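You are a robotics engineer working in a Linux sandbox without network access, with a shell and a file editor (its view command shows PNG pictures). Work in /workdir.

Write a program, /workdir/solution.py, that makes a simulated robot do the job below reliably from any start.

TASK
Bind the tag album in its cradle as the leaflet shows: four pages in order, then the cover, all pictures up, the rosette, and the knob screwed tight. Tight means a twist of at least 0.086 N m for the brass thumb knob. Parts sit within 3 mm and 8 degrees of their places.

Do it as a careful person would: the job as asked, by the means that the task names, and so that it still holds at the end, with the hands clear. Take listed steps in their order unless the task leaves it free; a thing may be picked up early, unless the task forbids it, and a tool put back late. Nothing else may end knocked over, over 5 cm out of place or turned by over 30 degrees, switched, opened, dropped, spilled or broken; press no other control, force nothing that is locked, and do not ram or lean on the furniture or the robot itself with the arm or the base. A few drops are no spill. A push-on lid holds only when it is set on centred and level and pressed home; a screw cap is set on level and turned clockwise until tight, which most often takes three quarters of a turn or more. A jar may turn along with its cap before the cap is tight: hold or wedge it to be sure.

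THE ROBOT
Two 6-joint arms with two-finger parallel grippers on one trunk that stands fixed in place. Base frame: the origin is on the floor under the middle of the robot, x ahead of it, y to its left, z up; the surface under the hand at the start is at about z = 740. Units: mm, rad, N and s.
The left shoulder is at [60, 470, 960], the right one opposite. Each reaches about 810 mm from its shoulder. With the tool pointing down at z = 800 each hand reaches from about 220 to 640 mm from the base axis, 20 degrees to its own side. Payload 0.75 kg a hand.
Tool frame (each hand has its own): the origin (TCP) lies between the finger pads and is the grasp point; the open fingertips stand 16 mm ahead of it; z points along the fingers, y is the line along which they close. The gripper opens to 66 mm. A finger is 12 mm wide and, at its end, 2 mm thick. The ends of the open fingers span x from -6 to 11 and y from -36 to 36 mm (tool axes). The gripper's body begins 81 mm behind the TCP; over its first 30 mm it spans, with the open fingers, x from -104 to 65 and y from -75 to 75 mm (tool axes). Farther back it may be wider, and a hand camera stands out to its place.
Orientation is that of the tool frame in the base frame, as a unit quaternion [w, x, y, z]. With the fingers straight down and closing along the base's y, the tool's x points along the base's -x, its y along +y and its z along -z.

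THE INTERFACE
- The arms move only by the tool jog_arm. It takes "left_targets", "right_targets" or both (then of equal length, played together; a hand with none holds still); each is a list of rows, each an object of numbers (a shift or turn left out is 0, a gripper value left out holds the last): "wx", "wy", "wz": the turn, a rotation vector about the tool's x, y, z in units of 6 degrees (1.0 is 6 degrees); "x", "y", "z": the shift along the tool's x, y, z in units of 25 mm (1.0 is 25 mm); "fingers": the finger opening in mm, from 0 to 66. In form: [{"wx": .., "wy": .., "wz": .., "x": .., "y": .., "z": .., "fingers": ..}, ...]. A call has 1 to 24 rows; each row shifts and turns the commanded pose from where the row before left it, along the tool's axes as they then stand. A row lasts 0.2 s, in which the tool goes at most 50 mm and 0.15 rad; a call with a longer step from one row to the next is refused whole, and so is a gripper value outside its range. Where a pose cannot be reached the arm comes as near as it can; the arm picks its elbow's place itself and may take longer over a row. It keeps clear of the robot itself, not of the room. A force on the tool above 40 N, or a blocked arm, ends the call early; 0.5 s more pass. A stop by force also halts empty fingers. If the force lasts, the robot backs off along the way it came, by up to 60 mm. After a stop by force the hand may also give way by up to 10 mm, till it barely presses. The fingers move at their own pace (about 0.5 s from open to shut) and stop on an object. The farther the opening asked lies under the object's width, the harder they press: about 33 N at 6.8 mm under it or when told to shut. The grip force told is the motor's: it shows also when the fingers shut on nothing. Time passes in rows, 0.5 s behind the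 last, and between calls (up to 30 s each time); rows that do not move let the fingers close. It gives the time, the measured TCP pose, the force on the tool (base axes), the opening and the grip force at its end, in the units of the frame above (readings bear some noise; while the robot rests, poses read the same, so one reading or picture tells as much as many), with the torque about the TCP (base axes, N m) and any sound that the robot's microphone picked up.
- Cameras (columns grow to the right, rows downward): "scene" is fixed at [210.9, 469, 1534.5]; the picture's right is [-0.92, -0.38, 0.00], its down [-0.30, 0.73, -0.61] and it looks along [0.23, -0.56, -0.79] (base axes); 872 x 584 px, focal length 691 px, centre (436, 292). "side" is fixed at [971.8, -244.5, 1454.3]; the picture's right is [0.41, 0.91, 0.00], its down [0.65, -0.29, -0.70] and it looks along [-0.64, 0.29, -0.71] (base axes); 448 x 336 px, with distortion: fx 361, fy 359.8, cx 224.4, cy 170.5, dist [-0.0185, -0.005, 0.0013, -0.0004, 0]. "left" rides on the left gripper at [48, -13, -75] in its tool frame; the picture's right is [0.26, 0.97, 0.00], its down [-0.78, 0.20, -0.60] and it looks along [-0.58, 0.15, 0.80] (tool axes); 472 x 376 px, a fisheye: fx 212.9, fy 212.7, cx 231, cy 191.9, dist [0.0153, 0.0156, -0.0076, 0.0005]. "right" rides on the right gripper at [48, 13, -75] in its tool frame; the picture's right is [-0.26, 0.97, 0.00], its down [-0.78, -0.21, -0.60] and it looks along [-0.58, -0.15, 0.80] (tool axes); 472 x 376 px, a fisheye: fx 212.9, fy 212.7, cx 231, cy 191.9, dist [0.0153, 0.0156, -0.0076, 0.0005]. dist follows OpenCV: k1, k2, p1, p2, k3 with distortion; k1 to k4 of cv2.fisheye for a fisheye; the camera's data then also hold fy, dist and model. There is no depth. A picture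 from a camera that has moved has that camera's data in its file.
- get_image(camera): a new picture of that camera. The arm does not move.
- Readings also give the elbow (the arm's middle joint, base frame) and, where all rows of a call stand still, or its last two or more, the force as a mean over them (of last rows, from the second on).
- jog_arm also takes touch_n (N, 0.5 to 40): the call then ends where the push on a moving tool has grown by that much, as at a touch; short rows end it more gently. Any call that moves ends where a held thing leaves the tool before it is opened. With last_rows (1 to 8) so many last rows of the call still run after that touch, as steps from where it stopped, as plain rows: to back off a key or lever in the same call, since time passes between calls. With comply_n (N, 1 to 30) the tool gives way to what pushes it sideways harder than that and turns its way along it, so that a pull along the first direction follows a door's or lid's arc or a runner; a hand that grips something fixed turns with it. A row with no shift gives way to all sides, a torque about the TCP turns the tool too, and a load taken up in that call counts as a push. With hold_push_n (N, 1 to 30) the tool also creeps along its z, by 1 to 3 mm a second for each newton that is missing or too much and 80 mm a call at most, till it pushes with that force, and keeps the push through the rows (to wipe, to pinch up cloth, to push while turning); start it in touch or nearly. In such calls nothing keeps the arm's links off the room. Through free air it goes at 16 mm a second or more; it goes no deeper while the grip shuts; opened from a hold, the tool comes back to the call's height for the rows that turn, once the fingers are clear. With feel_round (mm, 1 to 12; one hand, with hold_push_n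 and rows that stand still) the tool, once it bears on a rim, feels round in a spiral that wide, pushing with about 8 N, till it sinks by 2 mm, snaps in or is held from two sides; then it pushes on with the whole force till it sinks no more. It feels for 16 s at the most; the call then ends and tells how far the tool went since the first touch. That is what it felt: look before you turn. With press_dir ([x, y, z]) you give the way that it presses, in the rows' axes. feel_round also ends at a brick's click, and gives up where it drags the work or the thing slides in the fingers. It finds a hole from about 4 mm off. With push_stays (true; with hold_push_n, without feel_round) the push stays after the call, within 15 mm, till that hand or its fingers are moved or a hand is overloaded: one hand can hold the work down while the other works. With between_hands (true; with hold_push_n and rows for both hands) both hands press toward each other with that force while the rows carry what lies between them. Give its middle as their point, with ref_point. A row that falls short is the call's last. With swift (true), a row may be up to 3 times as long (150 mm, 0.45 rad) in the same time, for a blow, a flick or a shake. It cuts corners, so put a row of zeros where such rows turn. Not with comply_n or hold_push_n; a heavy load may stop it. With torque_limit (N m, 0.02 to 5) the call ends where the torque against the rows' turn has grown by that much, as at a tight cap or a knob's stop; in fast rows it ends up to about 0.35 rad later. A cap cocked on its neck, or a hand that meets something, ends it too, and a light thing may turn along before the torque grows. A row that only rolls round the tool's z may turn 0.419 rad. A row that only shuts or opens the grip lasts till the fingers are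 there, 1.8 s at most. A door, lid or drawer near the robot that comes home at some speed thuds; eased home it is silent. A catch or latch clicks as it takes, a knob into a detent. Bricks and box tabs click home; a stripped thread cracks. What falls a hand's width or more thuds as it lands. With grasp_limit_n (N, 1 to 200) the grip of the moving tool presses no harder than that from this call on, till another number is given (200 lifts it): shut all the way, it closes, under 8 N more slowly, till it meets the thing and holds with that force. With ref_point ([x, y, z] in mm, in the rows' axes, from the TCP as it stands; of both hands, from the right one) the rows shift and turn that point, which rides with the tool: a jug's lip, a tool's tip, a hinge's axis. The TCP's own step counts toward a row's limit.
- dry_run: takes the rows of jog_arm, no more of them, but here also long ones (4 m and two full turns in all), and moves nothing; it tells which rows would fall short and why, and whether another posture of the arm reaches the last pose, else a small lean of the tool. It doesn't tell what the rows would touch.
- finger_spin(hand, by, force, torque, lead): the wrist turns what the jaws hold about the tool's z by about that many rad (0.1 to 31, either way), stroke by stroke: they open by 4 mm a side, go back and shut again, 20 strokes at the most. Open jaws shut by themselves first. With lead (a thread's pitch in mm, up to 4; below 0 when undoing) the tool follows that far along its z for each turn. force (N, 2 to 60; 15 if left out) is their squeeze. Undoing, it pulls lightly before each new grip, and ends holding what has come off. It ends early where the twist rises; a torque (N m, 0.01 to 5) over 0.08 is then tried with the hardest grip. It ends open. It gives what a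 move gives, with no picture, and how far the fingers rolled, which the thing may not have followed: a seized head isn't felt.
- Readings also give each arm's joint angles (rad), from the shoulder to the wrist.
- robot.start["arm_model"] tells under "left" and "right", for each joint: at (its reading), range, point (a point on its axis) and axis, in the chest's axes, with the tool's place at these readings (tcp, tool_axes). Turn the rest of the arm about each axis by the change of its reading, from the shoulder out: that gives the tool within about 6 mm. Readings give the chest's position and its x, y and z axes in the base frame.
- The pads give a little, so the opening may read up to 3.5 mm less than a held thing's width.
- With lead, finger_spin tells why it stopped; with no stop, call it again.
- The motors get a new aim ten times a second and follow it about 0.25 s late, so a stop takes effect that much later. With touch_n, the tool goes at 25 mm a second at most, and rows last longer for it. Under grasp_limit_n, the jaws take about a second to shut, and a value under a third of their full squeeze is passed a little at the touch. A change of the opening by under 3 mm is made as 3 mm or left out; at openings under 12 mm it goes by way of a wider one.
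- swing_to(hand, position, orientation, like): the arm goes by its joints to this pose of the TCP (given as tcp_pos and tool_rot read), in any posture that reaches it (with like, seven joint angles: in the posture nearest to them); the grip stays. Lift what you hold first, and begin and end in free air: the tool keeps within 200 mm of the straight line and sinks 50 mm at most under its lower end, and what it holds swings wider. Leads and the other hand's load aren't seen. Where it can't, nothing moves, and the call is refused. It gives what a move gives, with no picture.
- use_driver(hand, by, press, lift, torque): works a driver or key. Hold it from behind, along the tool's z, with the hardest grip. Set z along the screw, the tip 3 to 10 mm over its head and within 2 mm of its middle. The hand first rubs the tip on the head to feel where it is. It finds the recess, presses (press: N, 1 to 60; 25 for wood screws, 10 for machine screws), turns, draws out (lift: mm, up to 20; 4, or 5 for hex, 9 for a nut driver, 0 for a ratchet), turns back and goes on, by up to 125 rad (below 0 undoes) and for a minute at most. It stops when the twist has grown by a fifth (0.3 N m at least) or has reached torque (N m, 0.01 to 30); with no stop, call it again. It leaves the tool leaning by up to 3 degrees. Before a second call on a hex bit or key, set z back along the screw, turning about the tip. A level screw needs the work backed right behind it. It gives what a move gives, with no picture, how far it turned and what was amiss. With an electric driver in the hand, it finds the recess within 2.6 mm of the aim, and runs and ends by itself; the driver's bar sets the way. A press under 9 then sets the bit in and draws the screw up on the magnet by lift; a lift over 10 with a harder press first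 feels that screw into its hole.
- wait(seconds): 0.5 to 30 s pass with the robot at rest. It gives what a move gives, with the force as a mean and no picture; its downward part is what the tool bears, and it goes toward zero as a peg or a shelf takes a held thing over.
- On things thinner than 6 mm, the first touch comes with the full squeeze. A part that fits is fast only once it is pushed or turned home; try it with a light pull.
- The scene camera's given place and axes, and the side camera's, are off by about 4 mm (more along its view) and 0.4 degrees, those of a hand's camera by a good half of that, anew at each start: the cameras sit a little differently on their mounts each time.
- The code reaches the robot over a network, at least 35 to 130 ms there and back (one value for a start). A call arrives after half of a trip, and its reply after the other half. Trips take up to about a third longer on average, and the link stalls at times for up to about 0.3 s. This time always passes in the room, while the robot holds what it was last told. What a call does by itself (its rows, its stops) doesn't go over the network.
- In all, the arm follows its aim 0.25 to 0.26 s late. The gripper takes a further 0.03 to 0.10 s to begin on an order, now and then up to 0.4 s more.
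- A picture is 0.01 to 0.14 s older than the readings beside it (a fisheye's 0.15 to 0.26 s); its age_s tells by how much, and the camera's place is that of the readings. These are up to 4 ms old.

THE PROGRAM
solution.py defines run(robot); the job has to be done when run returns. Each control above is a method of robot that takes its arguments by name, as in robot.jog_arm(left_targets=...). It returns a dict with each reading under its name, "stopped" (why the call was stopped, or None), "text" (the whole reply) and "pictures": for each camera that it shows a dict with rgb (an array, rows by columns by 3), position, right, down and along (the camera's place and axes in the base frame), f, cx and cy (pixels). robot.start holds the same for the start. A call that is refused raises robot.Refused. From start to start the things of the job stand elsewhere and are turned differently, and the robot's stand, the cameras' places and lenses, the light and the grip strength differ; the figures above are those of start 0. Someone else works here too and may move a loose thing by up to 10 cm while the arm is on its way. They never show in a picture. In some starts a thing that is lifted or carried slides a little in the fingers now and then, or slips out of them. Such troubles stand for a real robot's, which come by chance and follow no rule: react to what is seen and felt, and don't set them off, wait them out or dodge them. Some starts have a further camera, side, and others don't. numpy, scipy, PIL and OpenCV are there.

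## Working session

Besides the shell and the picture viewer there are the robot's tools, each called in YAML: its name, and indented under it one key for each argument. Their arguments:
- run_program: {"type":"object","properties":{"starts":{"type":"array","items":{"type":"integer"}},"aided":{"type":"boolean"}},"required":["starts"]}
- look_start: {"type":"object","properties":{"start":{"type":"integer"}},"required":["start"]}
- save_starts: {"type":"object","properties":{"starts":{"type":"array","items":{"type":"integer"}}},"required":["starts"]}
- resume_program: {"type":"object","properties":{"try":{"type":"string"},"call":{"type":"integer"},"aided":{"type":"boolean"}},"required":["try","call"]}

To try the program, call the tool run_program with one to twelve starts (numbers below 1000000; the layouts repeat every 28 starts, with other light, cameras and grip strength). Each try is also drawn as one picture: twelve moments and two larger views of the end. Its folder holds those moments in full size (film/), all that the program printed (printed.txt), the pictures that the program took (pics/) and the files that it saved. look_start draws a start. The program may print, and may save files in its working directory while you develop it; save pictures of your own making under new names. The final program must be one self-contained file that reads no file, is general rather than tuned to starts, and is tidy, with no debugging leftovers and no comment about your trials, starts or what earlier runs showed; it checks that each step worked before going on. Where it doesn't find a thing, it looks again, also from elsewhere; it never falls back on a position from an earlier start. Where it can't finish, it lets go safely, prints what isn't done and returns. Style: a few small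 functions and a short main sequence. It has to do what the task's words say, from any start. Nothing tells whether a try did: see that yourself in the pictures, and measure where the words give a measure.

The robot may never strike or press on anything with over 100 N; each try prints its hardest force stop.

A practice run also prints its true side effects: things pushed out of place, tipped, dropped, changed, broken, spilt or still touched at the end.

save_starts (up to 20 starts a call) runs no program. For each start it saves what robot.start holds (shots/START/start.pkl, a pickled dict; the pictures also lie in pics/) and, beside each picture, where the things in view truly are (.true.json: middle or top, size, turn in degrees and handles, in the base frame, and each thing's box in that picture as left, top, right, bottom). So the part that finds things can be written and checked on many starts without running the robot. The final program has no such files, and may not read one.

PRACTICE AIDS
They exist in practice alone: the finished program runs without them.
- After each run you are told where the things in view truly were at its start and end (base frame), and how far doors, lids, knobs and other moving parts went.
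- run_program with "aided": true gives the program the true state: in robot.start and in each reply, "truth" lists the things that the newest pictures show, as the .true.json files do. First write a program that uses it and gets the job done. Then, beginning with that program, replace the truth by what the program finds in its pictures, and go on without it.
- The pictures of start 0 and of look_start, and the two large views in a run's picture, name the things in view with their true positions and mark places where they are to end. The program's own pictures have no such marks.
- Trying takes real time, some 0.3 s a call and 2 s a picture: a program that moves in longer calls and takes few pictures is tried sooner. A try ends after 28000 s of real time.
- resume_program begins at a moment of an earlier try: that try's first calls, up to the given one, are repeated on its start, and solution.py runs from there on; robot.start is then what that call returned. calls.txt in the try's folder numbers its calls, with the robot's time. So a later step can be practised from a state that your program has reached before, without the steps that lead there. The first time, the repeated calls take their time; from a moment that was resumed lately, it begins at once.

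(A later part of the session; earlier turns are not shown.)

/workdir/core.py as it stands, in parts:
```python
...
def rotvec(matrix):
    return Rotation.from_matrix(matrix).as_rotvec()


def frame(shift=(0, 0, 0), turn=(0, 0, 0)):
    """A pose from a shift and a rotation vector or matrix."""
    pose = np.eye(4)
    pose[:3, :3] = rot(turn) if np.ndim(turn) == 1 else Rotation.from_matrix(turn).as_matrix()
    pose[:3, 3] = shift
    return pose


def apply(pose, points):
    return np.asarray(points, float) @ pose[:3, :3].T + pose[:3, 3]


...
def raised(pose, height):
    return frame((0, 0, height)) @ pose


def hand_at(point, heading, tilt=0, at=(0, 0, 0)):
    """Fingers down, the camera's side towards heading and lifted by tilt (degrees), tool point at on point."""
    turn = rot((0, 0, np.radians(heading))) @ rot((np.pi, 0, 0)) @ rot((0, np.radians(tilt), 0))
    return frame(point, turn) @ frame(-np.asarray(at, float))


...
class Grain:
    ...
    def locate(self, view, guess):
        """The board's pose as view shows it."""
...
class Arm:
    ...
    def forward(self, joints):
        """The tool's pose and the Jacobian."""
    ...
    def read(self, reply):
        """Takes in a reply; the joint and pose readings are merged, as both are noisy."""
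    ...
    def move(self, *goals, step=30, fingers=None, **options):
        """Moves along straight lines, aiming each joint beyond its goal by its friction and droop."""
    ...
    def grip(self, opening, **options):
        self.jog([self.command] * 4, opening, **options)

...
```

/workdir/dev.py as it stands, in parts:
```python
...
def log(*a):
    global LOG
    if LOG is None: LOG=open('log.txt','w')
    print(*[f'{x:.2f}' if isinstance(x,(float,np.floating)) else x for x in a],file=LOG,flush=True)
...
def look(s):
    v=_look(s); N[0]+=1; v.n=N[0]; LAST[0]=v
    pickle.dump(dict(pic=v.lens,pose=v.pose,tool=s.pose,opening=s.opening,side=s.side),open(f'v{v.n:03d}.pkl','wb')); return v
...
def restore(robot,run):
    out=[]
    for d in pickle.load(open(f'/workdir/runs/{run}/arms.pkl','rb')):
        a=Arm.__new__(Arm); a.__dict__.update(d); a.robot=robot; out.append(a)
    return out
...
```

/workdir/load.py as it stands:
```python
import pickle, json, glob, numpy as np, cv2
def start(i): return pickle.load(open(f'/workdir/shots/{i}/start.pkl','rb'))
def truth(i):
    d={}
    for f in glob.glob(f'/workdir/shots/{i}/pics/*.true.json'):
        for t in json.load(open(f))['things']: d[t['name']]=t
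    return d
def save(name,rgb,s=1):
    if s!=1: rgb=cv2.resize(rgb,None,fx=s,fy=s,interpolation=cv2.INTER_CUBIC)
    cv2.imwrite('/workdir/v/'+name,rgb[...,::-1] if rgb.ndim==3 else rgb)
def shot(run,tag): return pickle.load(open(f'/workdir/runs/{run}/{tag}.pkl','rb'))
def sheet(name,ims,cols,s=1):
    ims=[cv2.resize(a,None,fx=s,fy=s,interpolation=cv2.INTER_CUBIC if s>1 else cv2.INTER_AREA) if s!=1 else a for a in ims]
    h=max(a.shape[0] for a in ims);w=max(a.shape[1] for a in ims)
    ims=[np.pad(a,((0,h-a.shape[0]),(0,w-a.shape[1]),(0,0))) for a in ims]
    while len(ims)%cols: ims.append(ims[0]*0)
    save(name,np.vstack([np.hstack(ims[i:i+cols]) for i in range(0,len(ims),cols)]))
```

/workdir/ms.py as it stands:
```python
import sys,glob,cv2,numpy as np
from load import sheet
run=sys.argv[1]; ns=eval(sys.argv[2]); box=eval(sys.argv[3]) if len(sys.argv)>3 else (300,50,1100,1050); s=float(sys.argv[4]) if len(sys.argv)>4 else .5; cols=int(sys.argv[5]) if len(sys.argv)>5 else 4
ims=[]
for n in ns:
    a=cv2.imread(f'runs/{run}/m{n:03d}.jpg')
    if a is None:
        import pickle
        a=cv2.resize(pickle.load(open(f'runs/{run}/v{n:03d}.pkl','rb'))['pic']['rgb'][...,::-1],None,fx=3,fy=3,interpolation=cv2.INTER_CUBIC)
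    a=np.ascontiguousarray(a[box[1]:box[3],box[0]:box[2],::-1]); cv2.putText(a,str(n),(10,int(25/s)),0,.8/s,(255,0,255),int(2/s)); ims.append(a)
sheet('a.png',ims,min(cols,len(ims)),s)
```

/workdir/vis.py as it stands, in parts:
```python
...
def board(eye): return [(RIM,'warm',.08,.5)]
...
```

```bash
cd /workdir; cat > solution.py <<'E'
import sys; sys.path.insert(0,'/workdir')
from exp1 import *
def run(robot):
    L,R=restore(robot,'010_start13')
    def st(tag): log(tag,'tip',apply(inv(L.board)@L.pose,(0,0,16))-HOLE,'M',L.reply['left_moment'],L.opening,'q7',L.motors[5],'lag7',1000*gap(L.forward(L.motors)[0],L.command)[5],L.reply['stopped'],[l for l in L.reply['text'].split('\n') if 'sound' in l or 'heard' in l])
    def tru():
        r=robot.get_image(camera='scene'); log('   ',[(t['name'][:5],t['centre'],t['yaw']) for t in r['truth'] if t['name'][:5] in('brass','roset') or 'back' in t['name']])
    L.jog([L.command]); L.jog([L.forward(L.motors)[0]]*3,30); L.droop=np.array([0,-.01,.005,0,-.003,0])
    G=lambda z,h:L.board@hand_at(HOLE+(0,0,z),h,0,(0.5,0,16))
    err=lambda:apply(inv(L.board)@L.pose,(0.5,0,16))-HOLE
    L.move(G(70,240),step=8); L.move(G(56,240),step=8); L.move(G(48,240)); v=L.look(); L.board=L.grain.locate(v,L.board); tru()
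    def arrive(z):
        if err()[2]<z+8: L.move(G(z+16,240),step=8)
        for h in (8,3,0): L.move(G(z+h,240),step=8); log('  arr',err(),L.droop*1000,L.way)
        L.jog([L.forward(L.motors+L.droop)[0]]*2); log('  relaxed',err())
    arrive(36)
    for i in range(16):
        if not 33.5<err()[2]<38 or norm(err()[:2])>2: arrive(36)
        L.grip(0,grasp_limit_n=12); st(f'shut{i}')
        c=L.command; back=c
        try: L.jog([c@frame(turn=(0,0,.135*k)) for k in range(1,24)]+[c@frame(turn=(0,0,.135*23))],torque_limit=.1); stop=False
        except Trouble: stop=True
        st('turned')
        if stop:
            tru(); L.look()
            L.jog([L.forward(L.motors+L.droop)[0]]*2); st('relax')
            for k in range(8): L.jog([L.command@frame(turn=(0,0,.02))]*2); st('creep')
            tru(); L.look()
            L.grip(0,grasp_limit_n=200)
            for k in range(8): L.jog([L.command@frame(turn=(0,0,.03))]*2); st('hard')
            tru(); L.look()
        L.grip(28); tru()
        if stop: break
        c=L.command; L.jog([c@frame(turn=(0,0,-.135*k)) for k in range(1,24)]); st('back')
    L.move(raised(L.pose,40),step=10); L.look(); tru()
E
```

```text
(no output)
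```

resume_program:
  try: "010_start13"
  call: 295
  aided: true

```text
start 13: the program ran to its end; ended at 530 s after 107 calls; force stops 0; side effects: none; picture: runs/013_start13/film.png
truly, at the start (base frame, mm): pink tag page middle [339.0, -205.0, 759.0], turned -90.0 degrees; green tag page middle [514.0, 175.0, 759.0], turned -90.0 degrees; blue tag page middle [474.0, -205.0, 759.0], turned -90.0 degrees; yellow tag page middle [314.0, 175.0, 759.0], turned -90.0 degrees; album front cover middle [414.0, 175.0, 759.0], turned -90.0 degrees; rosette washer middle [344.0, -75.0, 759.0], turned -90.0 degrees; brass thumb knob middle [425.0, 79.0, 753.0], turned 99.0 degrees; album back cover middle [444.0, -15.0, 774.0], turned -90.0 degrees; album project board middle [414.0, -15.0, 762.0], turned -90.0 degrees
truly, at the end (base frame, mm): pink tag page middle [448.0, -18.0, 764.0], turned -91.0 degrees; green tag page middle [448.0, -18.0, 767.0], turned -91.0 degrees; blue tag page middle [448.0, -18.0, 769.0], turned -91.0 degrees; yellow tag page middle [448.0, -18.0, 772.0], turned -91.0 degrees; album front cover middle [448.0, -18.0, 774.0], turned -91.0 degrees; rosette washer middle [448.0, 26.0, 777.0], turned -89.0 degrees; brass thumb knob middle [449.0, 26.0, 783.0], turned 99.0 degrees; album back cover middle [448.0, -18.0, 774.0], turned -91.0 degrees; album project board middle [418.0, -17.0, 762.0], turned -90.0 degrees; album leaflet middle [739.0, 12.0, 873.0], turned -93.0 degrees
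```

```bash
cd /workdir; cat runs/013_start13/log.txt | cut -c1-200
```

```text
    [('roset', [445.0, 29.0, 777.0], -88.0), ('brass', [445.0, 29.0, 788.0], 92.0), ('album', [444.0, -15.0, 774.0], -91.0)]
  arr [ 0.1 -0.  45.6] [  2.3 -10.3   3.9  -0.6  -4.5   2.2] [-1.  1.  1. -1.  1. -1.]
  arr [-0.1 -1.1 40.9] [ 3.  -9.6  6.3 -4.8 -5.9  3.6] [-1.  1.  1.  1. -1. -1.]
  arr [ 1.   0.5 35.7] [  3.7 -10.7   8.   -3.6  -6.4   5.2] [ 1.  1.  1. -1. -1.  1.]
  relaxed [ 0.8  1.1 35. ]
shut0 tip [ 1.3  1.3 34.9] M [0.29, 0.23, -0.06] 17.80 q7 1.94 lag7 1.93 None []
turned tip [-0.3  0.5 37.2] M [0.33, 0.29, 0.05] 17.80 q7 -1.15 lag7 -5.24 None []
    [('roset', [445.0, 32.0, 779.0], -88.0), ('brass', [445.0, 32.0, 790.0], -82.0), ('album', [444.0, -12.0, 776.0], -91.0)]
back tip [ 0.8  0.9 37.1] M [0.18, 0.05, 0.0] 27.80 q7 1.94 lag7 9.87 None []
shut1 tip [ 0.8  0.8 37.1] M [-0.08, -0.01, 0.05] 17.80 q7 1.95 lag7 1.28 None []
turned tip [ 1.5  0.7 40.4] M [-0.23, -0.14, 0.14] 17.80 q7 -1.15 lag7 -9.75 None []
    [('roset', [445.0, 29.0, 778.0], -88.0), ('brass', [444.0, 29.0, 789.0], 100.0), ('album', [444.0, -15.0, 776.0], -91.0)]
back tip [ 1.6  0.8 37.1] M [0.31, 0.17, -0.09] 27.80 q7 1.94 lag7 7.56 None []
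shut2 tip [ 1.4  0.5 37. ] M [-0.14, -0.01, 0.0] 17.80 q7 1.95 lag7 -2.08 None []
turned tip [ 0.6  0.7 37. ] M [-0.32, -0.17, 0.1] 17.80 q7 -1.15 lag7 -7.23 None []
    [('roset', [444.0, 29.0, 777.0], -87.0), ('brass', [444.0, 29.0, 787.0], -79.0), ('album', [444.0, -15.0, 774.0], -90.0)]
back tip [ 0.5  0.9 35. ] M [0.27, 0.2, -0.07] 27.80 q7 1.94 lag7 8.03 None []
shut3 tip [ 0.8  0.9 37.3] M [-0.28, -0.14, 0.04] 17.80 q7 1.95 lag7 -0.28 None []
turned tip [ 0.2 -0.4 36.9] M [-0.21, -0.22, 0.06] 17.80 q7 -1.15 lag7 -2.32 None []
    [('roset', [445.0, 30.0, 779.0], -88.0), ('brass', [445.0, 30.0, 789.0], 100.0), ('album', [444.0, -14.0, 776.0], -91.0)]
back tip [ 0.3  0.8 35.4] M [0.07, -0.01, -0.02] 27.80 q7 1.94 lag7 6.55 None []
shut4 tip [ 0.6  1.  35.5] M [-0.26, -0.13, 0.03] 17.80 q7 1.95 lag7 -0.40 None []
turned tip [ 1.6  1.4 37.3] M [-0.12, -0.28, 0.09] 17.80 q7 -1.15 lag7 -7.25 None []
    [('roset', [445.0, 29.0, 780.0], -88.0), ('brass', [445.0, 30.0, 789.0], -79.0), ('album', [444.0, -14.0, 776.0], -91.0)]
back tip [ 1.2  1.4 36.7] M [-0.16, -0.24, -0.03] 27.80 q7 1.94 lag7 6.94 None []
shut5 tip [ 1.4  1.6 36.7] M [-0.1, -0.02, 0.02] 17.80 q7 1.95 lag7 -2.36 None []
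turned tip [ 0.8  0.7 37.7] M [0.03, 0.11, 0.07] 17.80 q7 -1.15 lag7 -8.27 None []
    [('roset', [445.0, 31.0, 780.0], -88.0), ('brass', [445.0, 31.0, 789.0], 100.0), ('album', [444.0, -13.0, 776.0], -91.0)]
back tip [ 1.3  0.7 36.6] M [0.25, 0.19, -0.06] 27.80 q7 1.94 lag7 9.97 None []
shut6 tip [ 1.   0.2 36.6] M [-0.16, -0.1, 0.07] 17.80 q7 1.95 lag7 0.72 None []
turned tip [ 1.1  1.7 36.7] M [0.07, 0.13, 0.07] 17.80 q7 -1.15 lag7 -9.20 None []
    [('roset', [445.0, 29.0, 780.0], -88.0), ('brass', [445.0, 29.0, 788.0], -79.0), ('album', [444.0, -14.0, 776.0], -91.0)]
back tip [ 0.7  1.6 33.9] M [0.32, 0.2, -0.08] 27.80 q7 1.94 lag7 8.45 None []
shut7 tip [ 1.1  1.8 36.8] M [-0.29, -0.18, 0.02] 17.80 q7 1.95 lag7 -3.17 None []
turned tip [ 0.7  1.7 36.3] M [0.12, 0.06, 0.01] 17.80 q7 -1.15 lag7 -4.63 None []
    [('roset', [444.0, 32.0, 780.0], -89.0), ('brass', [445.0, 32.0, 788.0], 100.0), ('album', [444.0, -12.0, 776.0], -91.0)]
back tip [ 1.6  0.9 36.2] M [0.26, 0.2, -0.06] 27.80 q7 1.94 lag7 10.21 None []
shut8 tip [ 1.6  1.1 36.3] M [-0.12, -0.01, 0.06] 17.80 q7 1.95 lag7 0.75 None []
turned tip [ 1.3  1.7 37.2] M [0.1, 0.17, 0.07] 17.80 q7 -1.15 lag7 -5.03 None []
    [('roset', [444.0, 30.0, 780.0], -89.0), ('brass', [445.0, 30.0, 787.0], -79.0), ('album', [444.0, -14.0, 776.0], -91.0)]
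back tip [ 1.4  1.3 36.6] M [0.3, 0.16, -0.09] 27.80 q7 1.94 lag7 4.69 None []
shut9 tip [ 1.5  1.5 36.5] M [-0.16, -0.03, -0.01] 17.80 q7 1.94 lag7 2.17 None []
turned tip [ 1.6  1.2 36.2] M [-0.14, -0.08, 0.06] 17.80 q7 -1.15 lag7 -9.37 None []
    [('roset', [445.0, 31.0, 780.0], -89.0), ('brass', [446.0, 31.0, 787.0], 100.0), ('album', [445.0, -13.0, 776.0], -92.0)]
back tip [ 1.2  0.6 35.5] M [0.3, 0.2, -0.08] 27.80 q7 1.94 lag7 9.07 None []
shut10 tip [ 1.4  0.7 35.3] M [-0.23, -0.08, 0.03] 17.80 q7 1.95 lag7 0.07 None []
turned tip [ 1.1  0.9 36. ] M [0.16, 0.22, 0.01] 17.80 q7 -1.15 lag7 -6.02 None []
    [('roset', [444.0, 29.0, 780.0], -88.0), ('brass', [445.0, 29.0, 786.0], -79.0), ('album', [444.0, -15.0, 776.0], -91.0)]
back tip [ 1.1  1.1 36. ] M [0.17, 0.06, -0.02] 27.80 q7 1.94 lag7 8.09 None []
shut11 tip [ 1.1  1.2 36. ] M [-0.12, -0.05, 0.02] 17.80 q7 1.95 lag7 -1.52 None []
turned tip [ 0.5  1.7 35.5] M [0.12, 0.04, 0.09] 17.80 q7 -1.15 lag7 -10.05 None []
    [('roset', [444.0, 32.0, 779.0], -89.0), ('brass', [445.0, 32.0, 786.0], 101.0), ('album', [444.0, -12.0, 776.0], -91.0)]
back tip [ 1.1  1.3 36.6] M [0.14, 0.04, -0.05] 27.80 q7 1.94 lag7 8.15 None []
shut12 tip [ 1.   1.2 36.5] M [-0.14, -0.04, 0.02] 17.80 q7 1.95 lag7 -0.41 None []
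turned tip [-5.2  0.7 35.7] M [0.2, 0.3, -0.04] 0.00 q7 0.71 lag7 0.00 stopped in row 11 (left hand): the held thing left the tool; the commanded pose is now the measured one []
    [('roset', [451.0, 27.0, 781.0], -90.0), ('brass', [452.0, 27.0, 787.0], 100.0), ('album', [450.0, -17.0, 778.0], -92.0)]
relax tip [-5.7  0.4 35.5] M [0.22, 0.18, -0.04] 0.00 q7 0.72 lag7 -3.57 None []
creep tip [-5.8  0.5 35.5] M [-0.19, -0.13, 0.08] 0.00 q7 0.71 lag7 -11.19 None []
creep tip [-5.9  0.4 35.6] M [-0.18, -0.12, 0.06] 0.00 q7 0.68 lag7 -8.47 None []
creep tip [-5.9  0.4 35.6] M [-0.05, 0.0, 0.05] 0.00 q7 0.67 lag7 -11.72 None []
creep tip [-9.2  0.2 31.7] M [0.27, 0.27, -0.01] 0.00 q7 0.64 lag7 -3.27 None []
creep tip [-9.3  0.1 32.1] M [-0.19, -0.29, 0.03] 0.00 q7 0.62 lag7 -6.03 None []
creep tip [-8.8  0.2 33. ] M [-0.24, -0.28, 0.09] 0.00 q7 0.61 lag7 -7.77 None []
creep tip [-8.7  0.1 33.3] M [-0.08, -0.12, 0.03] 0.00 q7 0.58 lag7 -2.98 None []
creep tip [-8.5  0.1 33.4] M [0.27, 0.18, 0.0] 0.00 q7 0.57 lag7 -7.62 None []
    [('roset', [448.0, 26.0, 777.0], -89.0), ('brass', [449.0, 26.0, 784.0], 101.0), ('album', [448.0, -18.0, 775.0], -91.0)]
hard tip [-8.5  0.3 33.5] M [0.08, 0.05, 0.0] 0.00 q7 0.54 lag7 -10.60 None []
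hard tip [-8.5  0.4 33.7] M [-0.14, -0.21, 0.05] 0.00 q7 0.50 lag7 -3.65 None []
hard tip [-8.3  0.3 33.8] M [0.1, 0.04, 0.03] 0.00 q7 0.48 lag7 -8.35 None []
hard tip [-8.4  0.3 33.8] M [0.1, 0.01, 0.01] 0.00 q7 0.44 lag7 -2.23 None []
hard tip [-8.3  0.4 33.9] M [0.06, -0.01, 0.03] 0.00 q7 0.41 lag7 -6.77 None []
hard tip [-8.2  0.4 34. ] M [0.03, -0.05, 0.04] 0.00 q7 0.38 lag7 -7.24 None []
hard tip [-8.2  0.5 34. ] M [0.01, -0.09, 0.04] 0.00 q7 0.36 lag7 -9.08 None []
hard tip [-8.1  0.6 34. ] M [-0.04, -0.09, 0.04] 0.00 q7 0.33 lag7 -9.46 None []
    [('roset', [448.0, 26.0, 777.0], -89.0), ('brass', [449.0, 26.0, 784.0], 101.0), ('album', [448.0, -18.0, 775.0], -91.0)]
    [('roset', [448.0, 26.0, 777.0], -89.0), ('brass', [449.0, 26.0, 783.0], 99.0), ('album', [448.0, -18.0, 774.0], -91.0)]
    [('roset', [448.0, 26.0, 777.0], -89.0), ('brass', [449.0, 26.0, 783.0], 99.0), ('album', [448.0, -18.0, 774.0], -91.0)]
```

```bash
cd /workdir; cat > solution.py <<'E'
import sys; sys.path.insert(0,'/workdir')
from exp1 import *
def run(robot):
    L,R=restore(robot,'010_start13')
    def st(tag): log(tag,'tip',apply(inv(L.board)@L.pose,(0,0,16))-HOLE,'Fz',L.reply['left_force'][2],'Mz',L.reply['left_moment'][2],L.opening,'q7 %.3f'%L.motors[5],'lag7',1000*gap(L.forward(L.motors)[0],L.command)[5],L.reply['stopped'],[l for l in L.reply['text'].split('\n') if 'sound' in l or 'heard' in l])
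    def tru():
        r=robot.get_image(camera='scene'); log('      ',[(t['name'][:5],t['centre'],t['yaw']) for t in r['truth'] if t['name'][:5] in('brass','roset') or 'back' in t['name']])
    L.jog([L.command]); L.jog([L.forward(L.motors)[0]]*3,30); L.droop=np.array([0,-.01,.005,0,-.003,0])
    G=lambda z,h:L.board@hand_at(HOLE+(0,0,z),h,0,(0.5,0,16))
    err=lambda:apply(inv(L.board)@L.pose,(0.5,0,16))-HOLE
    L.move(G(70,240),step=8); L.move(G(56,240),step=8); L.move(G(48,240)); v=L.look(); L.board=L.grain.locate(v,L.board); tru()
    def arrive(z):
        if err()[2]<z+8: L.move(G(z+16,240),step=8)
        for h in (8,3,0): L.move(G(z+h,240),step=8); log('  arr',err(),L.droop*1000,L.way)
        L.jog([L.forward(L.motors+L.droop)[0]]*2); log('  relaxed',err())
    arrive(36)
    for i in range(16):
        if not 33.5<err()[2]<38.5 or norm(err()[:2])>2.5: arrive(36)
        c=L.command
        L.grip(0,grasp_limit_n=200); st(f'shut{i}')
        p=raised(c,-10); L.jog([p]); st('load')
        try:
            if i<11: L.jog([p@frame(turn=(0,0,.135*k)) for k in range(1,24)],torque_limit=.1)
            else:
                for j in range(3): L.jog([p@frame(turn=(0,0,.043*k)) for k in range(1+24*j,25+24*j)],torque_limit=.06)
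            stop=False
        except Trouble: stop=True
        st('turned')
        if stop and i>9:
            tru(); L.look()
            L.jog([raised(L.forward(L.motors+L.droop)[0],-8)]); st('relax')
            for lim in (.09,.12,.16,.2,.3,.5):
                c0=L.command
                try: L.jog([c0@frame(turn=(0,0,.012*k)) for k in range(1,25)],torque_limit=lim)
                except Trouble: pass
                st(f'lim{lim}'); tru()
                L.jog([raised(L.forward(L.motors+L.droop)[0],-8)])
            L.jog([L.forward(L.motors+L.droop)[0]]); L.grip(28); break
        turn=rotvec((inv(c)@L.command)[:3,:3])[2]
        L.jog([c@frame(turn=(0,0,turn))]); L.grip(28); tru()
        L.jog([c@frame(turn=(0,0,turn*(1-k/23))) for k in range(1,24)]); st('back')
    L.move(raised(L.pose,40),step=10); L.look(); tru()
E
```

```text
(no output)
```

resume_program:
  try: "010_start13"
  call: 295
  aided: true

```text
start 13: the program ran to its end; ended at 593 s after 154 calls; force stops 0; side effects: none; picture: runs/014_start13/film.png
truly, at the start (base frame, mm): pink tag page middle [339.0, -205.0, 759.0], turned -90.0 degrees; green tag page middle [514.0, 175.0, 759.0], turned -90.0 degrees; blue tag page middle [474.0, -205.0, 759.0], turned -90.0 degrees; yellow tag page middle [314.0, 175.0, 759.0], turned -90.0 degrees; album front cover middle [414.0, 175.0, 759.0], turned -90.0 degrees; rosette washer middle [344.0, -75.0, 759.0], turned -90.0 degrees; brass thumb knob middle [425.0, 79.0, 753.0], turned 99.0 degrees; album back cover middle [444.0, -15.0, 774.0], turned -90.0 degrees; album project board middle [414.0, -15.0, 762.0], turned -90.0 degrees
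truly, at the end (base frame, mm): pink tag page middle [451.0, -23.0, 764.0], turned -91.0 degrees; green tag page middle [451.0, -23.0, 767.0], turned -91.0 degrees; blue tag page middle [451.0, -23.0, 769.0], turned -91.0 degrees; yellow tag page middle [451.0, -23.0, 772.0], turned -91.0 degrees; album front cover middle [451.0, -23.0, 774.0], turned -91.0 degrees; rosette washer middle [451.0, 21.0, 777.0], turned -91.0 degrees; brass thumb knob middle [452.0, 21.0, 783.0], turned 139.0 degrees; album back cover middle [451.0, -23.0, 774.0], turned -91.0 degrees; album project board middle [421.0, -23.0, 762.0], turned -90.0 degrees; album leaflet middle [739.0, 12.0, 873.0], turned -93.0 degrees
```

```bash
cd /workdir; cat runs/014_start13/log.txt | cut -c1-200
```

```text
       [('roset', [445.0, 29.0, 777.0], -88.0), ('brass', [445.0, 29.0, 788.0], 92.0), ('album', [444.0, -15.0, 774.0], -91.0)]
  arr [ 0.4 -0.4 44.6] [  4.2 -16.8  10.   -1.1  -8.6   4.3] [-1.  1.  1. -1. -1. -1.]
  arr [ 0.8 -0.1 40.5] [  4.  -12.8   5.1   1.1  -4.    3.5] [-1.  1.  1. -1. -1. -1.]
  arr [-1.4 -0.1 37.6] [  4.  -13.2   8.9  -1.9 -11.    2.8] [-1.  1. -1.  1.  1. -1.]
  relaxed [-0.9 -0.7 37.5]
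shut0 tip [-0.6 -0.2 37.4] Fz 3.50 Mz -0.03 17.40 q7 1.948 lag7 -1.75 None []
load tip [-0.1 -0.8 36.7] Fz 9.20 Mz -0.05 17.40 q7 1.947 lag7 -2.40 None []
turned tip [ 0.9 -0.1 36.2] Fz 0.90 Mz 0.06 17.00 q7 -1.147 lag7 -14.92 None []
       [('roset', [444.0, 29.0, 777.0], -88.0), ('brass', [444.0, 29.0, 788.0], -82.0), ('album', [444.0, -15.0, 774.0], -90.0)]
back tip [-0.9  0.2 38.8] Fz -1.40 Mz 0.01 28.10 q7 1.941 lag7 6.08 None []
  arr [-1.   0.5 45.5] [  4.8 -17.8   5.4  -4.4 -11.7   6.7] [ 1. -1.  1. -1. -1.  1.]
  arr [ 1.6 -2.1 42.1] [  3.4 -13.1   2.4  -1.3  -4.2   3. ] [ 1.  1.  1. -1. -1.  1.]
  arr [-0.1 -1.1 37.7] [  3.3 -11.1   1.8  -3.2  -3.1   0.3] [-1.  1. -1.  1.  1. -1.]
  relaxed [-0.  -1.2 38.2]
shut1 tip [ 0.2 -0.8 38.2] Fz -0.60 Mz 0.04 17.40 q7 1.951 lag7 -3.21 None []
load tip [ 0.8 -1.2 37.4] Fz 9.90 Mz -0.02 17.40 q7 1.951 lag7 -4.17 None []
turned tip [ 1.1 -0.8 36.6] Fz 6.80 Mz 0.03 17.00 q7 -1.148 lag7 -8.76 None []
       [('roset', [445.0, 29.0, 777.0], -88.0), ('brass', [445.0, 28.0, 787.0], 99.0), ('album', [445.0, -16.0, 774.0], -90.0)]
back tip [ 0.2  0.5 37.4] Fz -0.80 Mz -0.06 28.10 q7 1.939 lag7 9.96 None []
shut2 tip [ 0.3  0.3 37.4] Fz -0.30 Mz -0.01 17.40 q7 1.946 lag7 2.53 None []
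load tip [ 1.  -0.4 36.9] Fz 8.30 Mz -0.07 17.40 q7 1.946 lag7 2.45 None []
turned tip [ 0.9 -1.3 36. ] Fz 3.90 Mz 0.08 17.40 q7 -1.148 lag7 -10.68 None []
       [('roset', [444.0, 30.0, 777.0], -87.0), ('brass', [444.0, 29.0, 787.0], -80.0), ('album', [444.0, -15.0, 774.0], -90.0)]
back tip [ 0.6 -0.4 36.8] Fz 0.20 Mz -0.10 28.10 q7 1.943 lag7 4.87 None []
shut3 tip [ 0.4 -0.4 36.7] Fz 0.30 Mz 0.02 17.40 q7 1.944 lag7 3.16 None []
load tip [ 1.1 -1.  36.3] Fz 10.00 Mz -0.05 17.40 q7 1.944 lag7 1.52 None []
turned tip [ 1.1 -0.6 35.7] Fz 1.70 Mz 0.10 17.00 q7 -1.148 lag7 -11.00 None []
       [('roset', [445.0, 29.0, 777.0], -88.0), ('brass', [444.0, 29.0, 786.0], 100.0), ('album', [444.0, -15.0, 774.0], -90.0)]
back tip [ 0.1 -0.2 37.8] Fz 0.20 Mz -0.05 28.10 q7 1.939 lag7 9.09 None []
shut4 tip [ 0.3 -0.5 37.8] Fz -0.60 Mz -0.05 17.40 q7 1.946 lag7 1.43 None []
load tip [ 1.  -1.4 37.4] Fz 8.40 Mz -0.04 17.40 q7 1.947 lag7 0.35 None []
turned tip [ 1.4 -0.9 35.8] Fz 8.30 Mz -0.02 17.00 q7 -1.148 lag7 -10.43 None []
       [('roset', [444.0, 29.0, 777.0], -88.0), ('brass', [445.0, 29.0, 786.0], -81.0), ('album', [444.0, -15.0, 774.0], -91.0)]
back tip [ 0.9 -0.8 38.9] Fz -1.70 Mz 0.00 28.10 q7 1.941 lag7 7.27 None []
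  arr [-0.4  1.1 44.2] [  5.  -12.8  -4.8  -3.1   0.4   3.5] [ 1.  1.  1.  1. -1.  1.]
  arr [ 0.6 -0.6 43. ] [  5.1 -11.2   0.4  -3.   -5.    5.1] [ 1.  1. -1. -1. -1.  1.]
  arr [ 0.9 -1.5 38.3] [ 4.  -8.  -1.4 -0.9 -0.7  2.2] [ 1.  1.  1. -1. -1.  1.]
  relaxed [ 0.4 -1.  38.2]
shut5 tip [ 0.9 -0.8 38.2] Fz -0.30 Mz -0.04 17.40 q7 1.951 lag7 -1.07 None []
load tip [ 1.4 -1.2 37.6] Fz 9.10 Mz -0.03 17.40 q7 1.951 lag7 -2.29 None []
turned tip [ 1.5 -0.8 37.1] Fz 8.00 Mz 0.01 17.00 q7 -1.152 lag7 -4.29 None []
       [('roset', [445.0, 29.0, 777.0], -88.0), ('brass', [445.0, 28.0, 786.0], 99.0), ('album', [444.0, -16.0, 774.0], -91.0)]
back tip [ 0.9 -1.9 39.4] Fz -0.70 Mz -0.05 28.10 q7 1.943 lag7 7.64 None []
  arr [ 1.5  0.4 43.8] [  4.4 -15.6   1.3  -1.8  -1.4   0.5] [-1. -1.  1. -1. -1. -1.]
  arr [-1.  -1.3 41.2] [  2.6 -12.7   0.2  -1.4  -1.5   2.6] [ 1.  1.  1.  1. -1. -1.]
  arr [-0.3 -0.6 38.6] [ 2.7 -7.7 -4.5 -3.6  1.1  4.8] [-1.  1.  1.  1. -1.  1.]
  relaxed [-0.1 -0.4 40.1]
shut6 tip [ 0.5 -0.3 40.2] Fz 2.30 Mz -0.01 17.40 q7 1.943 lag7 2.77 None []
load tip [ 1.1 -1.2 38.6] Fz 9.70 Mz -0.07 17.40 q7 1.943 lag7 0.77 None []
turned tip [ 1.3 -1.1 38. ] Fz 3.20 Mz 0.04 17.00 q7 -1.154 lag7 -7.69 None []
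       [('roset', [444.0, 29.0, 777.0], -88.0), ('brass', [444.0, 29.0, 785.0], -82.0), ('album', [444.0, -15.0, 774.0], -90.0)]
back tip [ 0.9 -0.5 41.9] Fz 0.80 Mz -0.08 28.10 q7 1.936 lag7 9.15 None []
  arr [ 0.2 -1.8 45. ] [  3.5 -14.6   8.5  -1.2  -6.3   3. ] [ 1. -1.  1.  1. -1. -1.]
  arr [-0.8 -0.4 38.8] [  3.1 -11.6   2.1  -2.7  -1.5   3.4] [-1.  1.  1.  1. -1.  1.]
  arr [ 0.7  1.9 37.8] [  4.9 -10.    2.7  -2.5  -6.2   2.7] [-1.  1. -1. -1.  1.  1.]
  relaxed [ 1.3  1.5 37.2]
shut7 tip [ 1.6  1.9 37.2] Fz 1.00 Mz -0.02 17.40 q7 1.948 lag7 -2.21 None []
load tip [ 2.3  1.  36.7] Fz 11.10 Mz -0.01 17.40 q7 1.948 lag7 -3.26 None []
turned tip [-0.3 -2.5 36.2] Fz 3.40 Mz 0.07 17.40 q7 -1.154 lag7 -2.02 None []
       [('roset', [444.0, 29.0, 777.0], -89.0), ('brass', [444.0, 29.0, 785.0], 99.0), ('album', [444.0, -15.0, 774.0], -90.0)]
back tip [ 0.8  0.6 40.4] Fz 1.50 Mz -0.08 28.50 q7 1.936 lag7 12.67 None []
  arr [-1.  -2.2 45.2] [  3.8 -12.5   5.6  -1.2  -5.3   2.3] [ 1.  1.  1.  1. -1. -1.]
  arr [ 0.2  0.3 40.8] [  4.6 -11.1   6.5  -2.5  -7.6   4. ] [-1.  1.  1. -1. -1.  1.]
  arr [-0.5 -0.4 35.2] [ 3.9 -8.4 -0.6 -2.3 -0.8  5.4] [ 1.  1.  1. -1. -1.  1.]
  relaxed [-0.6  0.2 35.9]
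shut8 tip [ 0.3  0.1 35.9] Fz 3.30 Mz -0.05 17.40 q7 1.944 lag7 1.89 None []
load tip [ 1.1 -1.1 35.3] Fz 10.90 Mz -0.01 17.40 q7 1.944 lag7 1.03 None []
turned tip [ 1.1 -1.3 34.2] Fz 2.30 Mz 0.08 17.40 q7 -1.147 lag7 -13.09 None []
       [('roset', [444.0, 29.0, 777.0], -88.0), ('brass', [444.0, 29.0, 784.0], -81.0), ('album', [444.0, -15.0, 774.0], -90.0)]
back tip [-0.5  0.4 34.3] Fz -2.00 Mz -0.01 28.10 q7 1.941 lag7 5.43 None []
shut9 tip [-0.   0.1 34.3] Fz 1.50 Mz -0.07 17.40 q7 1.950 lag7 -4.13 None []
load tip [ 0.8 -1.1 33.6] Fz 5.60 Mz -0.01 17.40 q7 1.950 lag7 -4.75 None []
turned tip [ 1.4 -1.  33.4] Fz 5.90 Mz -0.02 17.00 q7 -1.152 lag7 -8.30 None []
       [('roset', [445.0, 28.0, 777.0], -89.0), ('brass', [445.0, 28.0, 784.0], 99.0), ('album', [444.0, -16.0, 774.0], -91.0)]
back tip [-0.9  1.  34.3] Fz -1.80 Mz -0.03 28.10 q7 1.936 lag7 10.39 None []
shut10 tip [-0.4  0.5 34.6] Fz -0.80 Mz -0.05 17.40 q7 1.944 lag7 1.85 None []
load tip [ 0.9 -0.7 33.7] Fz 7.90 Mz -0.06 17.40 q7 1.944 lag7 1.04 None []
turned tip [ 0.7 -1.7 33.1] Fz 4.70 Mz 0.08 17.40 q7 -1.152 lag7 -8.94 None []
       [('roset', [443.0, 29.0, 777.0], -88.0), ('brass', [444.0, 29.0, 784.0], -80.0), ('album', [444.0, -15.0, 774.0], -90.0)]
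back tip [-0.6 -0.2 35. ] Fz -1.20 Mz -0.06 28.10 q7 1.943 lag7 3.79 None []
shut11 tip [-0.1 -0.7 34.8] Fz 2.60 Mz -0.04 17.40 q7 1.944 lag7 2.10 None []
load tip [ 0.3 -1.1 34.7] Fz 6.60 Mz 0.00 17.40 q7 1.944 lag7 0.38 None []
turned tip [ 4.9  4.8 32.4] Fz 3.70 Mz -0.07 14.80 q7 -1.147 lag7 -12.52 None []
       [('roset', [443.0, 28.0, 777.0], -89.0), ('brass', [444.0, 28.0, 783.0], 142.0), ('album', [444.0, -16.0, 774.0], -90.0)]
back tip [-1.   0.7 34.8] Fz -1.70 Mz -0.08 28.50 q7 1.943 lag7 3.00 None []
shut12 tip [-0.3  0.6 35. ] Fz 0.20 Mz -0.06 17.80 q7 1.950 lag7 -4.69 None []
load tip [ 1.2 -0.5 33.8] Fz 8.40 Mz -0.05 17.80 q7 1.951 lag7 -7.16 None []
turned tip [ 1.4 -0.4 33.9] Fz 0.40 Mz -0.07 17.80 q7 1.927 lag7 0.00 stopped in row 3 (left hand): the torque grew by the amount asked; the commanded pose is now the measured one []
       [('roset', [444.0, 28.0, 777.0], -90.0), ('brass', [445.0, 28.0, 783.0], 141.0), ('album', [444.0, -16.0, 774.0], -90.0)]
relax tip [ 2.  -0.5 33.8] Fz 4.10 Mz -0.09 17.80 q7 1.933 lag7 -4.62 None []
lim0.09 tip [ 2.  -0.5 33.7] Fz 1.40 Mz -0.01 17.80 q7 1.906 lag7 0.00 stopped in row 5 (left hand): the torque grew by the amount asked; the commanded pose is now the measured one []
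       [('roset', [445.0, 28.0, 777.0], -90.0), ('brass', [445.0, 28.0, 783.0], 141.0), ('album', [445.0, -16.0, 774.0], -91.0)]
lim0.12 tip [ 0.8 -2.5 33.5] Fz 2.90 Mz 0.02 17.80 q7 1.630 lag7 -7.10 None []
       [('roset', [445.0, 28.0, 777.0], -91.0), ('brass', [446.0, 28.0, 783.0], 140.0), ('album', [445.0, -16.0, 775.0], -91.0)]
lim0.16 tip [-0.7 -3.4 32.5] Fz -0.30 Mz 0.17 17.00 q7 1.365 lag7 -18.91 None []
       [('roset', [445.0, 27.0, 777.0], -91.0), ('brass', [446.0, 27.0, 783.0], 140.0), ('album', [445.0, -17.0, 775.0], -91.0)]
lim0.2 tip [-4.5 -5.2 30.1] Fz 5.60 Mz 0.05 14.10 q7 1.094 lag7 -9.50 None []
       [('roset', [447.0, 26.0, 777.0], -91.0), ('brass', [448.0, 26.0, 783.0], 139.0), ('album', [447.0, -18.0, 775.0], -91.0)]
lim0.3 tip [-5.2 -5.6 30.9] Fz 1.70 Mz 0.18 9.20 q7 0.824 lag7 -15.51 None []
       [('roset', [450.0, 22.0, 778.0], -91.0), ('brass', [451.0, 23.0, 784.0], 139.0), ('album', [450.0, -21.0, 775.0], -91.0)]
lim0.5 tip [-6.5 -7.5 30.3] Fz -0.80 Mz 0.05 0.00 q7 0.760 lag7 0.00 stopped in row 7 (left hand): the held thing left the tool; the commanded pose is now the measured one []
       [('roset', [451.0, 21.0, 777.0], -91.0), ('brass', [452.0, 21.0, 783.0], 139.0), ('album', [451.0, -23.0, 775.0], -91.0)]
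       [('roset', [451.0, 21.0, 777.0], -91.0), ('brass', [452.0, 21.0, 783.0], 139.0), ('album', [451.0, -23.0, 774.0], -91.0)]
```

```bash
cd /workdir; python3 ms.py 014_start13 "[1,2,3]" "(450,350,950,850)" 1 3
```

```text
[ WARN:0@0.026] global loadsave.cpp:275 findDecoder imread_('runs/014_start13/m001.jpg'): can't open/read file: check file path/integrity
[ WARN:0@0.044] global loadsave.cpp:275 findDecoder imread_('runs/014_start13/m002.jpg'): can't open/read file: check file path/integrity
[ WARN:0@0.052] global loadsave.cpp:275 findDecoder imread_('runs/014_start13/m003.jpg'): can't open/read file: check file path/integrity
```

View /workdir/v/a.png

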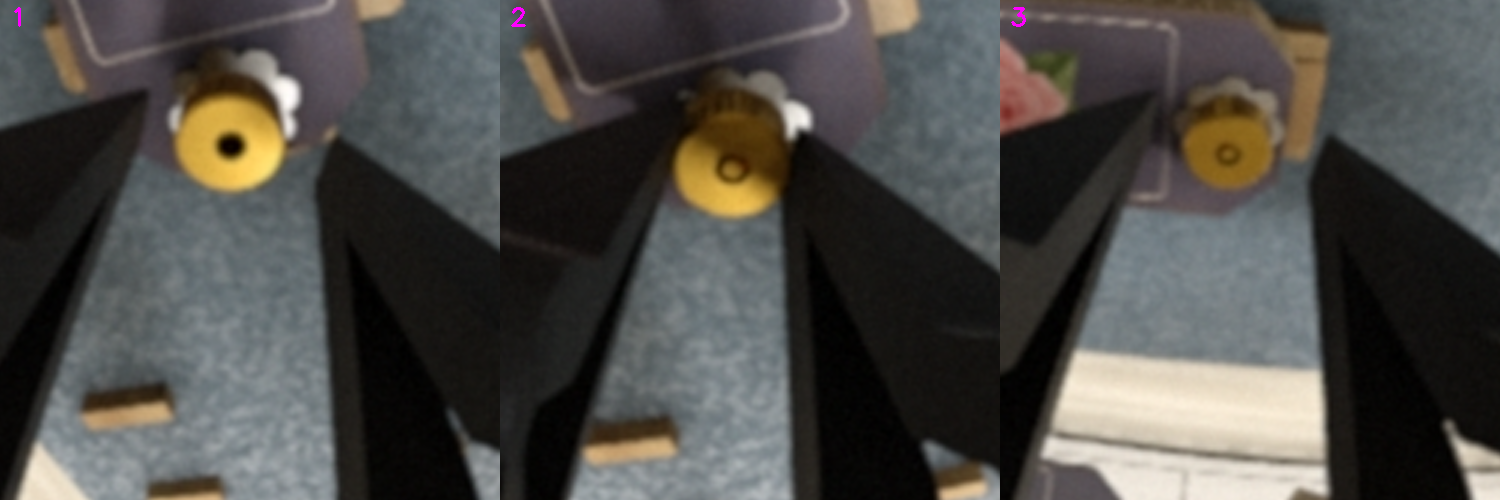

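```bash
cd /workdir; grep -n "torque" runs/014_start13/calls.txt | tail -12 | cut -c1-220; tail -3 runs/014_start13/calls.txt | cut -c1-200
```

```text
447 593.1 s jog_arm
448 593.2 s get_image
449 593.2 s get_image
```

```bash
cd /workdir; sed -n '405,449p' runs/014_start13/calls.txt | cut -c1-160
```

```text
405 504.1 s jog_arm
406 505.0 s jog_arm
407 506.4 s jog_arm
408 506.5 s get_image
409 511.6 s jog_arm
410 513.2 s jog_arm
411 514.0 s jog_arm
412 522.2 s jog_arm
413 528.7 s jog_arm
414 537.3 s jog_arm
415 538.1 s jog_arm
416 539.7 s jog_arm
417 539.7 s get_image
418 544.9 s jog_arm
419 546.5 s jog_arm
420 547.2 s jog_arm
421 548.3 s jog_arm
422 548.3 s get_image
423 549.1 s jog_arm
424 549.2 s get_image
425 550.0 s jog_arm
426 551.8 s jog_arm
427 551.9 s get_image
428 552.6 s jog_arm
429 558.8 s jog_arm
430 559.0 s get_image
431 559.7 s jog_arm
432 567.9 s jog_arm
433 568.0 s get_image
434 568.7 s jog_arm
435 576.5 s jog_arm
436 576.6 s get_image
437 577.4 s jog_arm
438 584.3 s jog_arm
439 584.4 s get_image
440 585.2 s jog_arm
441 587.4 s jog_arm
442 587.4 s get_image
443 588.2 s jog_arm
444 589.0 s jog_arm
445 590.6 s jog_arm
446 592.3 s jog_arm
447 593.1 s jog_arm
448 593.2 s get_image
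449 593.2 s get_image
```

```bash
cd /workdir; cat > solution.py <<'E'
import sys; sys.path.insert(0,'/workdir')
from exp1 import *
def run(robot):
    L,R=restore(robot,'010_start13'); L.read(robot.start); L.command=L.forward(L.motors)[0]
    L.droop=np.array([.004,-.01,.002,-.002,-.003,0.0])
    def st(tag): log(tag,'tip',apply(inv(L.board)@L.pose,(X,0,16))-HOLE,'Fz',L.reply['left_force'][2],'Mz',L.reply['left_moment'][2],L.opening,L.reply['left_grip_force'],'q7 %.3f'%L.motors[5],'lag7',1000*gap(L.forward(L.motors)[0],L.command)[5],(L.reply['stopped'] or '')[:50],[l for l in L.reply['text'].split('\n') if 'sound' in l or 'heard' in l or 'crack' in l])
    def tru():
        r=robot.get_image(camera='scene'); log('      ',[(t['name'][:5],t['centre'],t['yaw']) for t in r['truth'] if t['name'][:5] in('brass','roset') or 'back' in t['name']])
    X=.5
    G=lambda z,h:L.board@hand_at(HOLE+(0,0,z),h,0,(X,0,16))
    L.grip(28)
    for X,z in((.5,34),(3,34),(3,31.5),(5,33)):
        L.move(G(56,240),step=8); L.move(G(48,240)); v=L.look(); L.board=L.grain.locate(v,L.board); tru()
        for h in (8,3,0): L.move(G(z+h,240),step=8)
        L.droop[5]=0; c=L.forward(L.motors+L.droop)[0]; L.jog([c]*2)
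        for lim in (.09,.12,.15,.19,.25):
            L.grip(0,grasp_limit_n=200); st(f'shut X{X}')
            try: L.jog([c@frame((X,0,0),(0,0,.008*k))@frame((-X,0,0)) for k in range(1,25)],torque_limit=lim); fired=False
            except Trouble: fired=True
            st(f'  lim{lim}'); L.grip(26); L.jog([c])
            if not fired: break
        tru()
    L.move(raised(L.pose,40),step=10); L.look(); tru(); log(L.reply.keys())
E
```

```text
(no output)
```

resume_program:
  try: "014_start13"
  call: 421
  aided: true

```text
start 13: the program ran to its end; ended at 666 s after 89 calls; force stops 0; side effects: none; picture: runs/015_start13/film.png
truly, at the start (base frame, mm): pink tag page middle [339.0, -205.0, 759.0], turned -90.0 degrees; green tag page middle [514.0, 175.0, 759.0], turned -90.0 degrees; blue tag page middle [474.0, -205.0, 759.0], turned -90.0 degrees; yellow tag page middle [314.0, 175.0, 759.0], turned -90.0 degrees; album front cover middle [414.0, 175.0, 759.0], turned -90.0 degrees; rosette washer middle [344.0, -75.0, 759.0], turned -90.0 degrees; brass thumb knob middle [425.0, 79.0, 753.0], turned 99.0 degrees; album back cover middle [444.0, -15.0, 774.0], turned -90.0 degrees; album project board middle [414.0, -15.0, 762.0], turned -90.0 degrees
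truly, at the end (base frame, mm): pink tag page middle [445.0, -16.0, 764.0], turned -91.0 degrees; green tag page middle [445.0, -16.0, 767.0], turned -91.0 degrees; blue tag page middle [445.0, -16.0, 769.0], turned -91.0 degrees; yellow tag page middle [445.0, -16.0, 772.0], turned -90.0 degrees; album front cover middle [445.0, -16.0, 774.0], turned -91.0 degrees; rosette washer middle [445.0, 28.0, 777.0], turned -91.0 degrees; brass thumb knob middle [445.0, 28.0, 783.0], turned 135.0 degrees; album back cover middle [445.0, -16.0, 774.0], turned -91.0 degrees; album project board middle [415.0, -16.0, 762.0], turned -90.0 degrees; album leaflet middle [739.0, 12.0, 873.0], turned -93.0 degrees
```

```bash
cd /workdir; cat runs/015_start13/log.txt | cut -c1-400
```

```text
       [('roset', [444.0, 28.0, 777.0], -90.0), ('brass', [445.0, 28.0, 783.0], 141.0), ('album', [444.0, -16.0, 774.0], -90.0)]
shut X0.5 tip [-0.6 -0.8 34.4] Fz 3.90 Mz 0.01 17.80 24.80 q7 1.950 lag7 -5.48  []
  lim0.09 tip [-0.2 -0.4 34.5] Fz 0.00 Mz -0.03 17.80 24.20 q7 1.937 lag7 0.00 stopped in row 4 (left hand): the torque grew by t []
shut X0.5 tip [ 0.3 -0.1 36.2] Fz 0.20 Mz -0.02 17.80 23.90 q7 1.955 lag7 -8.45  []
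  lim0.12 tip [ 0.6 -0.1 35.8] Fz 0.30 Mz -0.01 17.80 24.20 q7 1.936 lag7 0.00 stopped in row 5 (left hand): the torque grew by t []
shut X0.5 tip [ 0.2 -1.  39.2] Fz 0.60 Mz 0.08 17.80 23.50 q7 1.946 lag7 1.16  []
  lim0.15 tip [ 1.  -0.4 37.1] Fz 5.30 Mz 0.10 17.80 23.80 q7 1.766 lag7 -12.74  []
       [('roset', [445.0, 28.0, 777.0], -91.0), ('brass', [445.0, 28.0, 783.0], 139.0), ('album', [444.0, -16.0, 774.0], -91.0)]
       [('roset', [445.0, 28.0, 777.0], -91.0), ('brass', [445.0, 28.0, 783.0], 139.0), ('album', [444.0, -16.0, 774.0], -91.0)]
shut X3 tip [ 1.5 -1.7 37.6] Fz 0.50 Mz -0.01 17.80 23.90 q7 1.943 lag7 -0.32  []
  lim0.09 tip [ 1.4 -1.7 37.7] Fz 0.00 Mz -0.02 17.80 23.80 q7 1.937 lag7 0.00 stopped in row 4 (left hand): the torque grew by t []
shut X3 tip [ 1.3 -1.6 37.9] Fz 0.50 Mz 0.05 17.40 24.20 q7 1.944 lag7 -1.80  []
  lim0.12 tip [-0.  -1.9 38.6] Fz 1.00 Mz 0.20 17.80 24.40 q7 1.765 lag7 -13.11  []
       [('roset', [444.0, 28.0, 777.0], -91.0), ('brass', [445.0, 28.0, 783.0], 138.0), ('album', [444.0, -16.0, 774.0], -91.0)]
       [('roset', [444.0, 28.0, 777.0], -90.0), ('brass', [445.0, 28.0, 783.0], 138.0), ('album', [444.0, -16.0, 774.0], -90.0)]
shut X3 tip [ 0.4  2.  33. ] Fz 0.50 Mz 0.02 17.40 24.20 q7 1.941 lag7 -1.81  []
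  lim0.09 tip [ 0.8  1.9 32.8] Fz 0.50 Mz -0.03 17.40 24.30 q7 1.934 lag7 0.00 stopped in row 4 (left hand): the torque grew by t []
shut X3 tip [ 0.5  2.4 34.2] Fz 0.40 Mz 0.00 17.40 23.70 q7 1.946 lag7 -4.94  []
  lim0.12 tip [ 1.7  1.7 36. ] Fz -0.50 Mz 0.02 17.40 23.80 q7 1.928 lag7 0.00 stopped in row 5 (left hand): the torque grew by t []
shut X3 tip [ 1.3  1.2 36. ] Fz -0.30 Mz -0.01 17.40 23.80 q7 1.939 lag7 1.25  []
  lim0.15 tip [ 1.6  1.3 36.1] Fz 0.70 Mz 0.01 17.40 23.80 q7 1.930 lag7 0.00 stopped in row 5 (left hand): the torque grew by t []
shut X3 tip [ 1.   0.7 36.1] Fz 0.80 Mz -0.03 17.40 24.60 q7 1.943 lag7 -3.03  []
  lim0.19 tip [ 2.   1.6 36.1] Fz 1.70 Mz 0.16 17.80 23.80 q7 1.761 lag7 -15.37  []
       [('roset', [445.0, 28.0, 777.0], -91.0), ('brass', [445.0, 28.0, 783.0], 135.0), ('album', [445.0, -16.0, 774.0], -91.0)]
       [('roset', [444.0, 28.0, 777.0], -90.0), ('brass', [444.0, 29.0, 783.0], 136.0), ('album', [444.0, -15.0, 774.0], -90.0)]
shut X5 tip [ 0.9 -0.8 35.4] Fz 3.50 Mz -0.03 17.40 24.00 q7 1.936 lag7 -2.25  []
  lim0.09 tip [ 1.  -0.8 35.6] Fz -0.20 Mz 0.00 17.40 23.90 q7 1.930 lag7 0.00 stopped in row 4 (left hand): the torque grew by t []
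shut X5 tip [ 2.2 -3.4 40.1] Fz 7.30 Mz -0.03 0.00 16.80 q7 1.936 lag7 -1.49  []
  lim0.12 tip [ 1.1 -2.8 40.3] Fz 1.90 Mz -0.04 0.00 16.50 q7 1.749 lag7 -8.27  []
       [('roset', [445.0, 28.0, 777.0], -91.0), ('brass', [445.0, 28.0, 783.0], 135.0), ('album', [445.0, -16.0, 774.0], -91.0)]
       [('roset', [445.0, 28.0, 777.0], -91.0), ('brass', [445.0, 28.0, 783.0], 135.0), ('album', [445.0, -16.0, 774.0], -91.0)]
dict_keys(['stopped', 'text', 'time_s', 'left_tcp_pos', 'left_tool_rot', 'left_force', 'left_mean force', 'left_moment', 'left_gripper_width', 'left_grip_force', 'left_joint angles', 'left_elbow', 'right_tcp_pos', 'right_tool_rot', 'right_force', 'right_mean force', 'right_moment', 'right_gripper_width', 'right_grip_force', 'right_joint angles', 'right_elbow', "left joints allow a turn about the t
```

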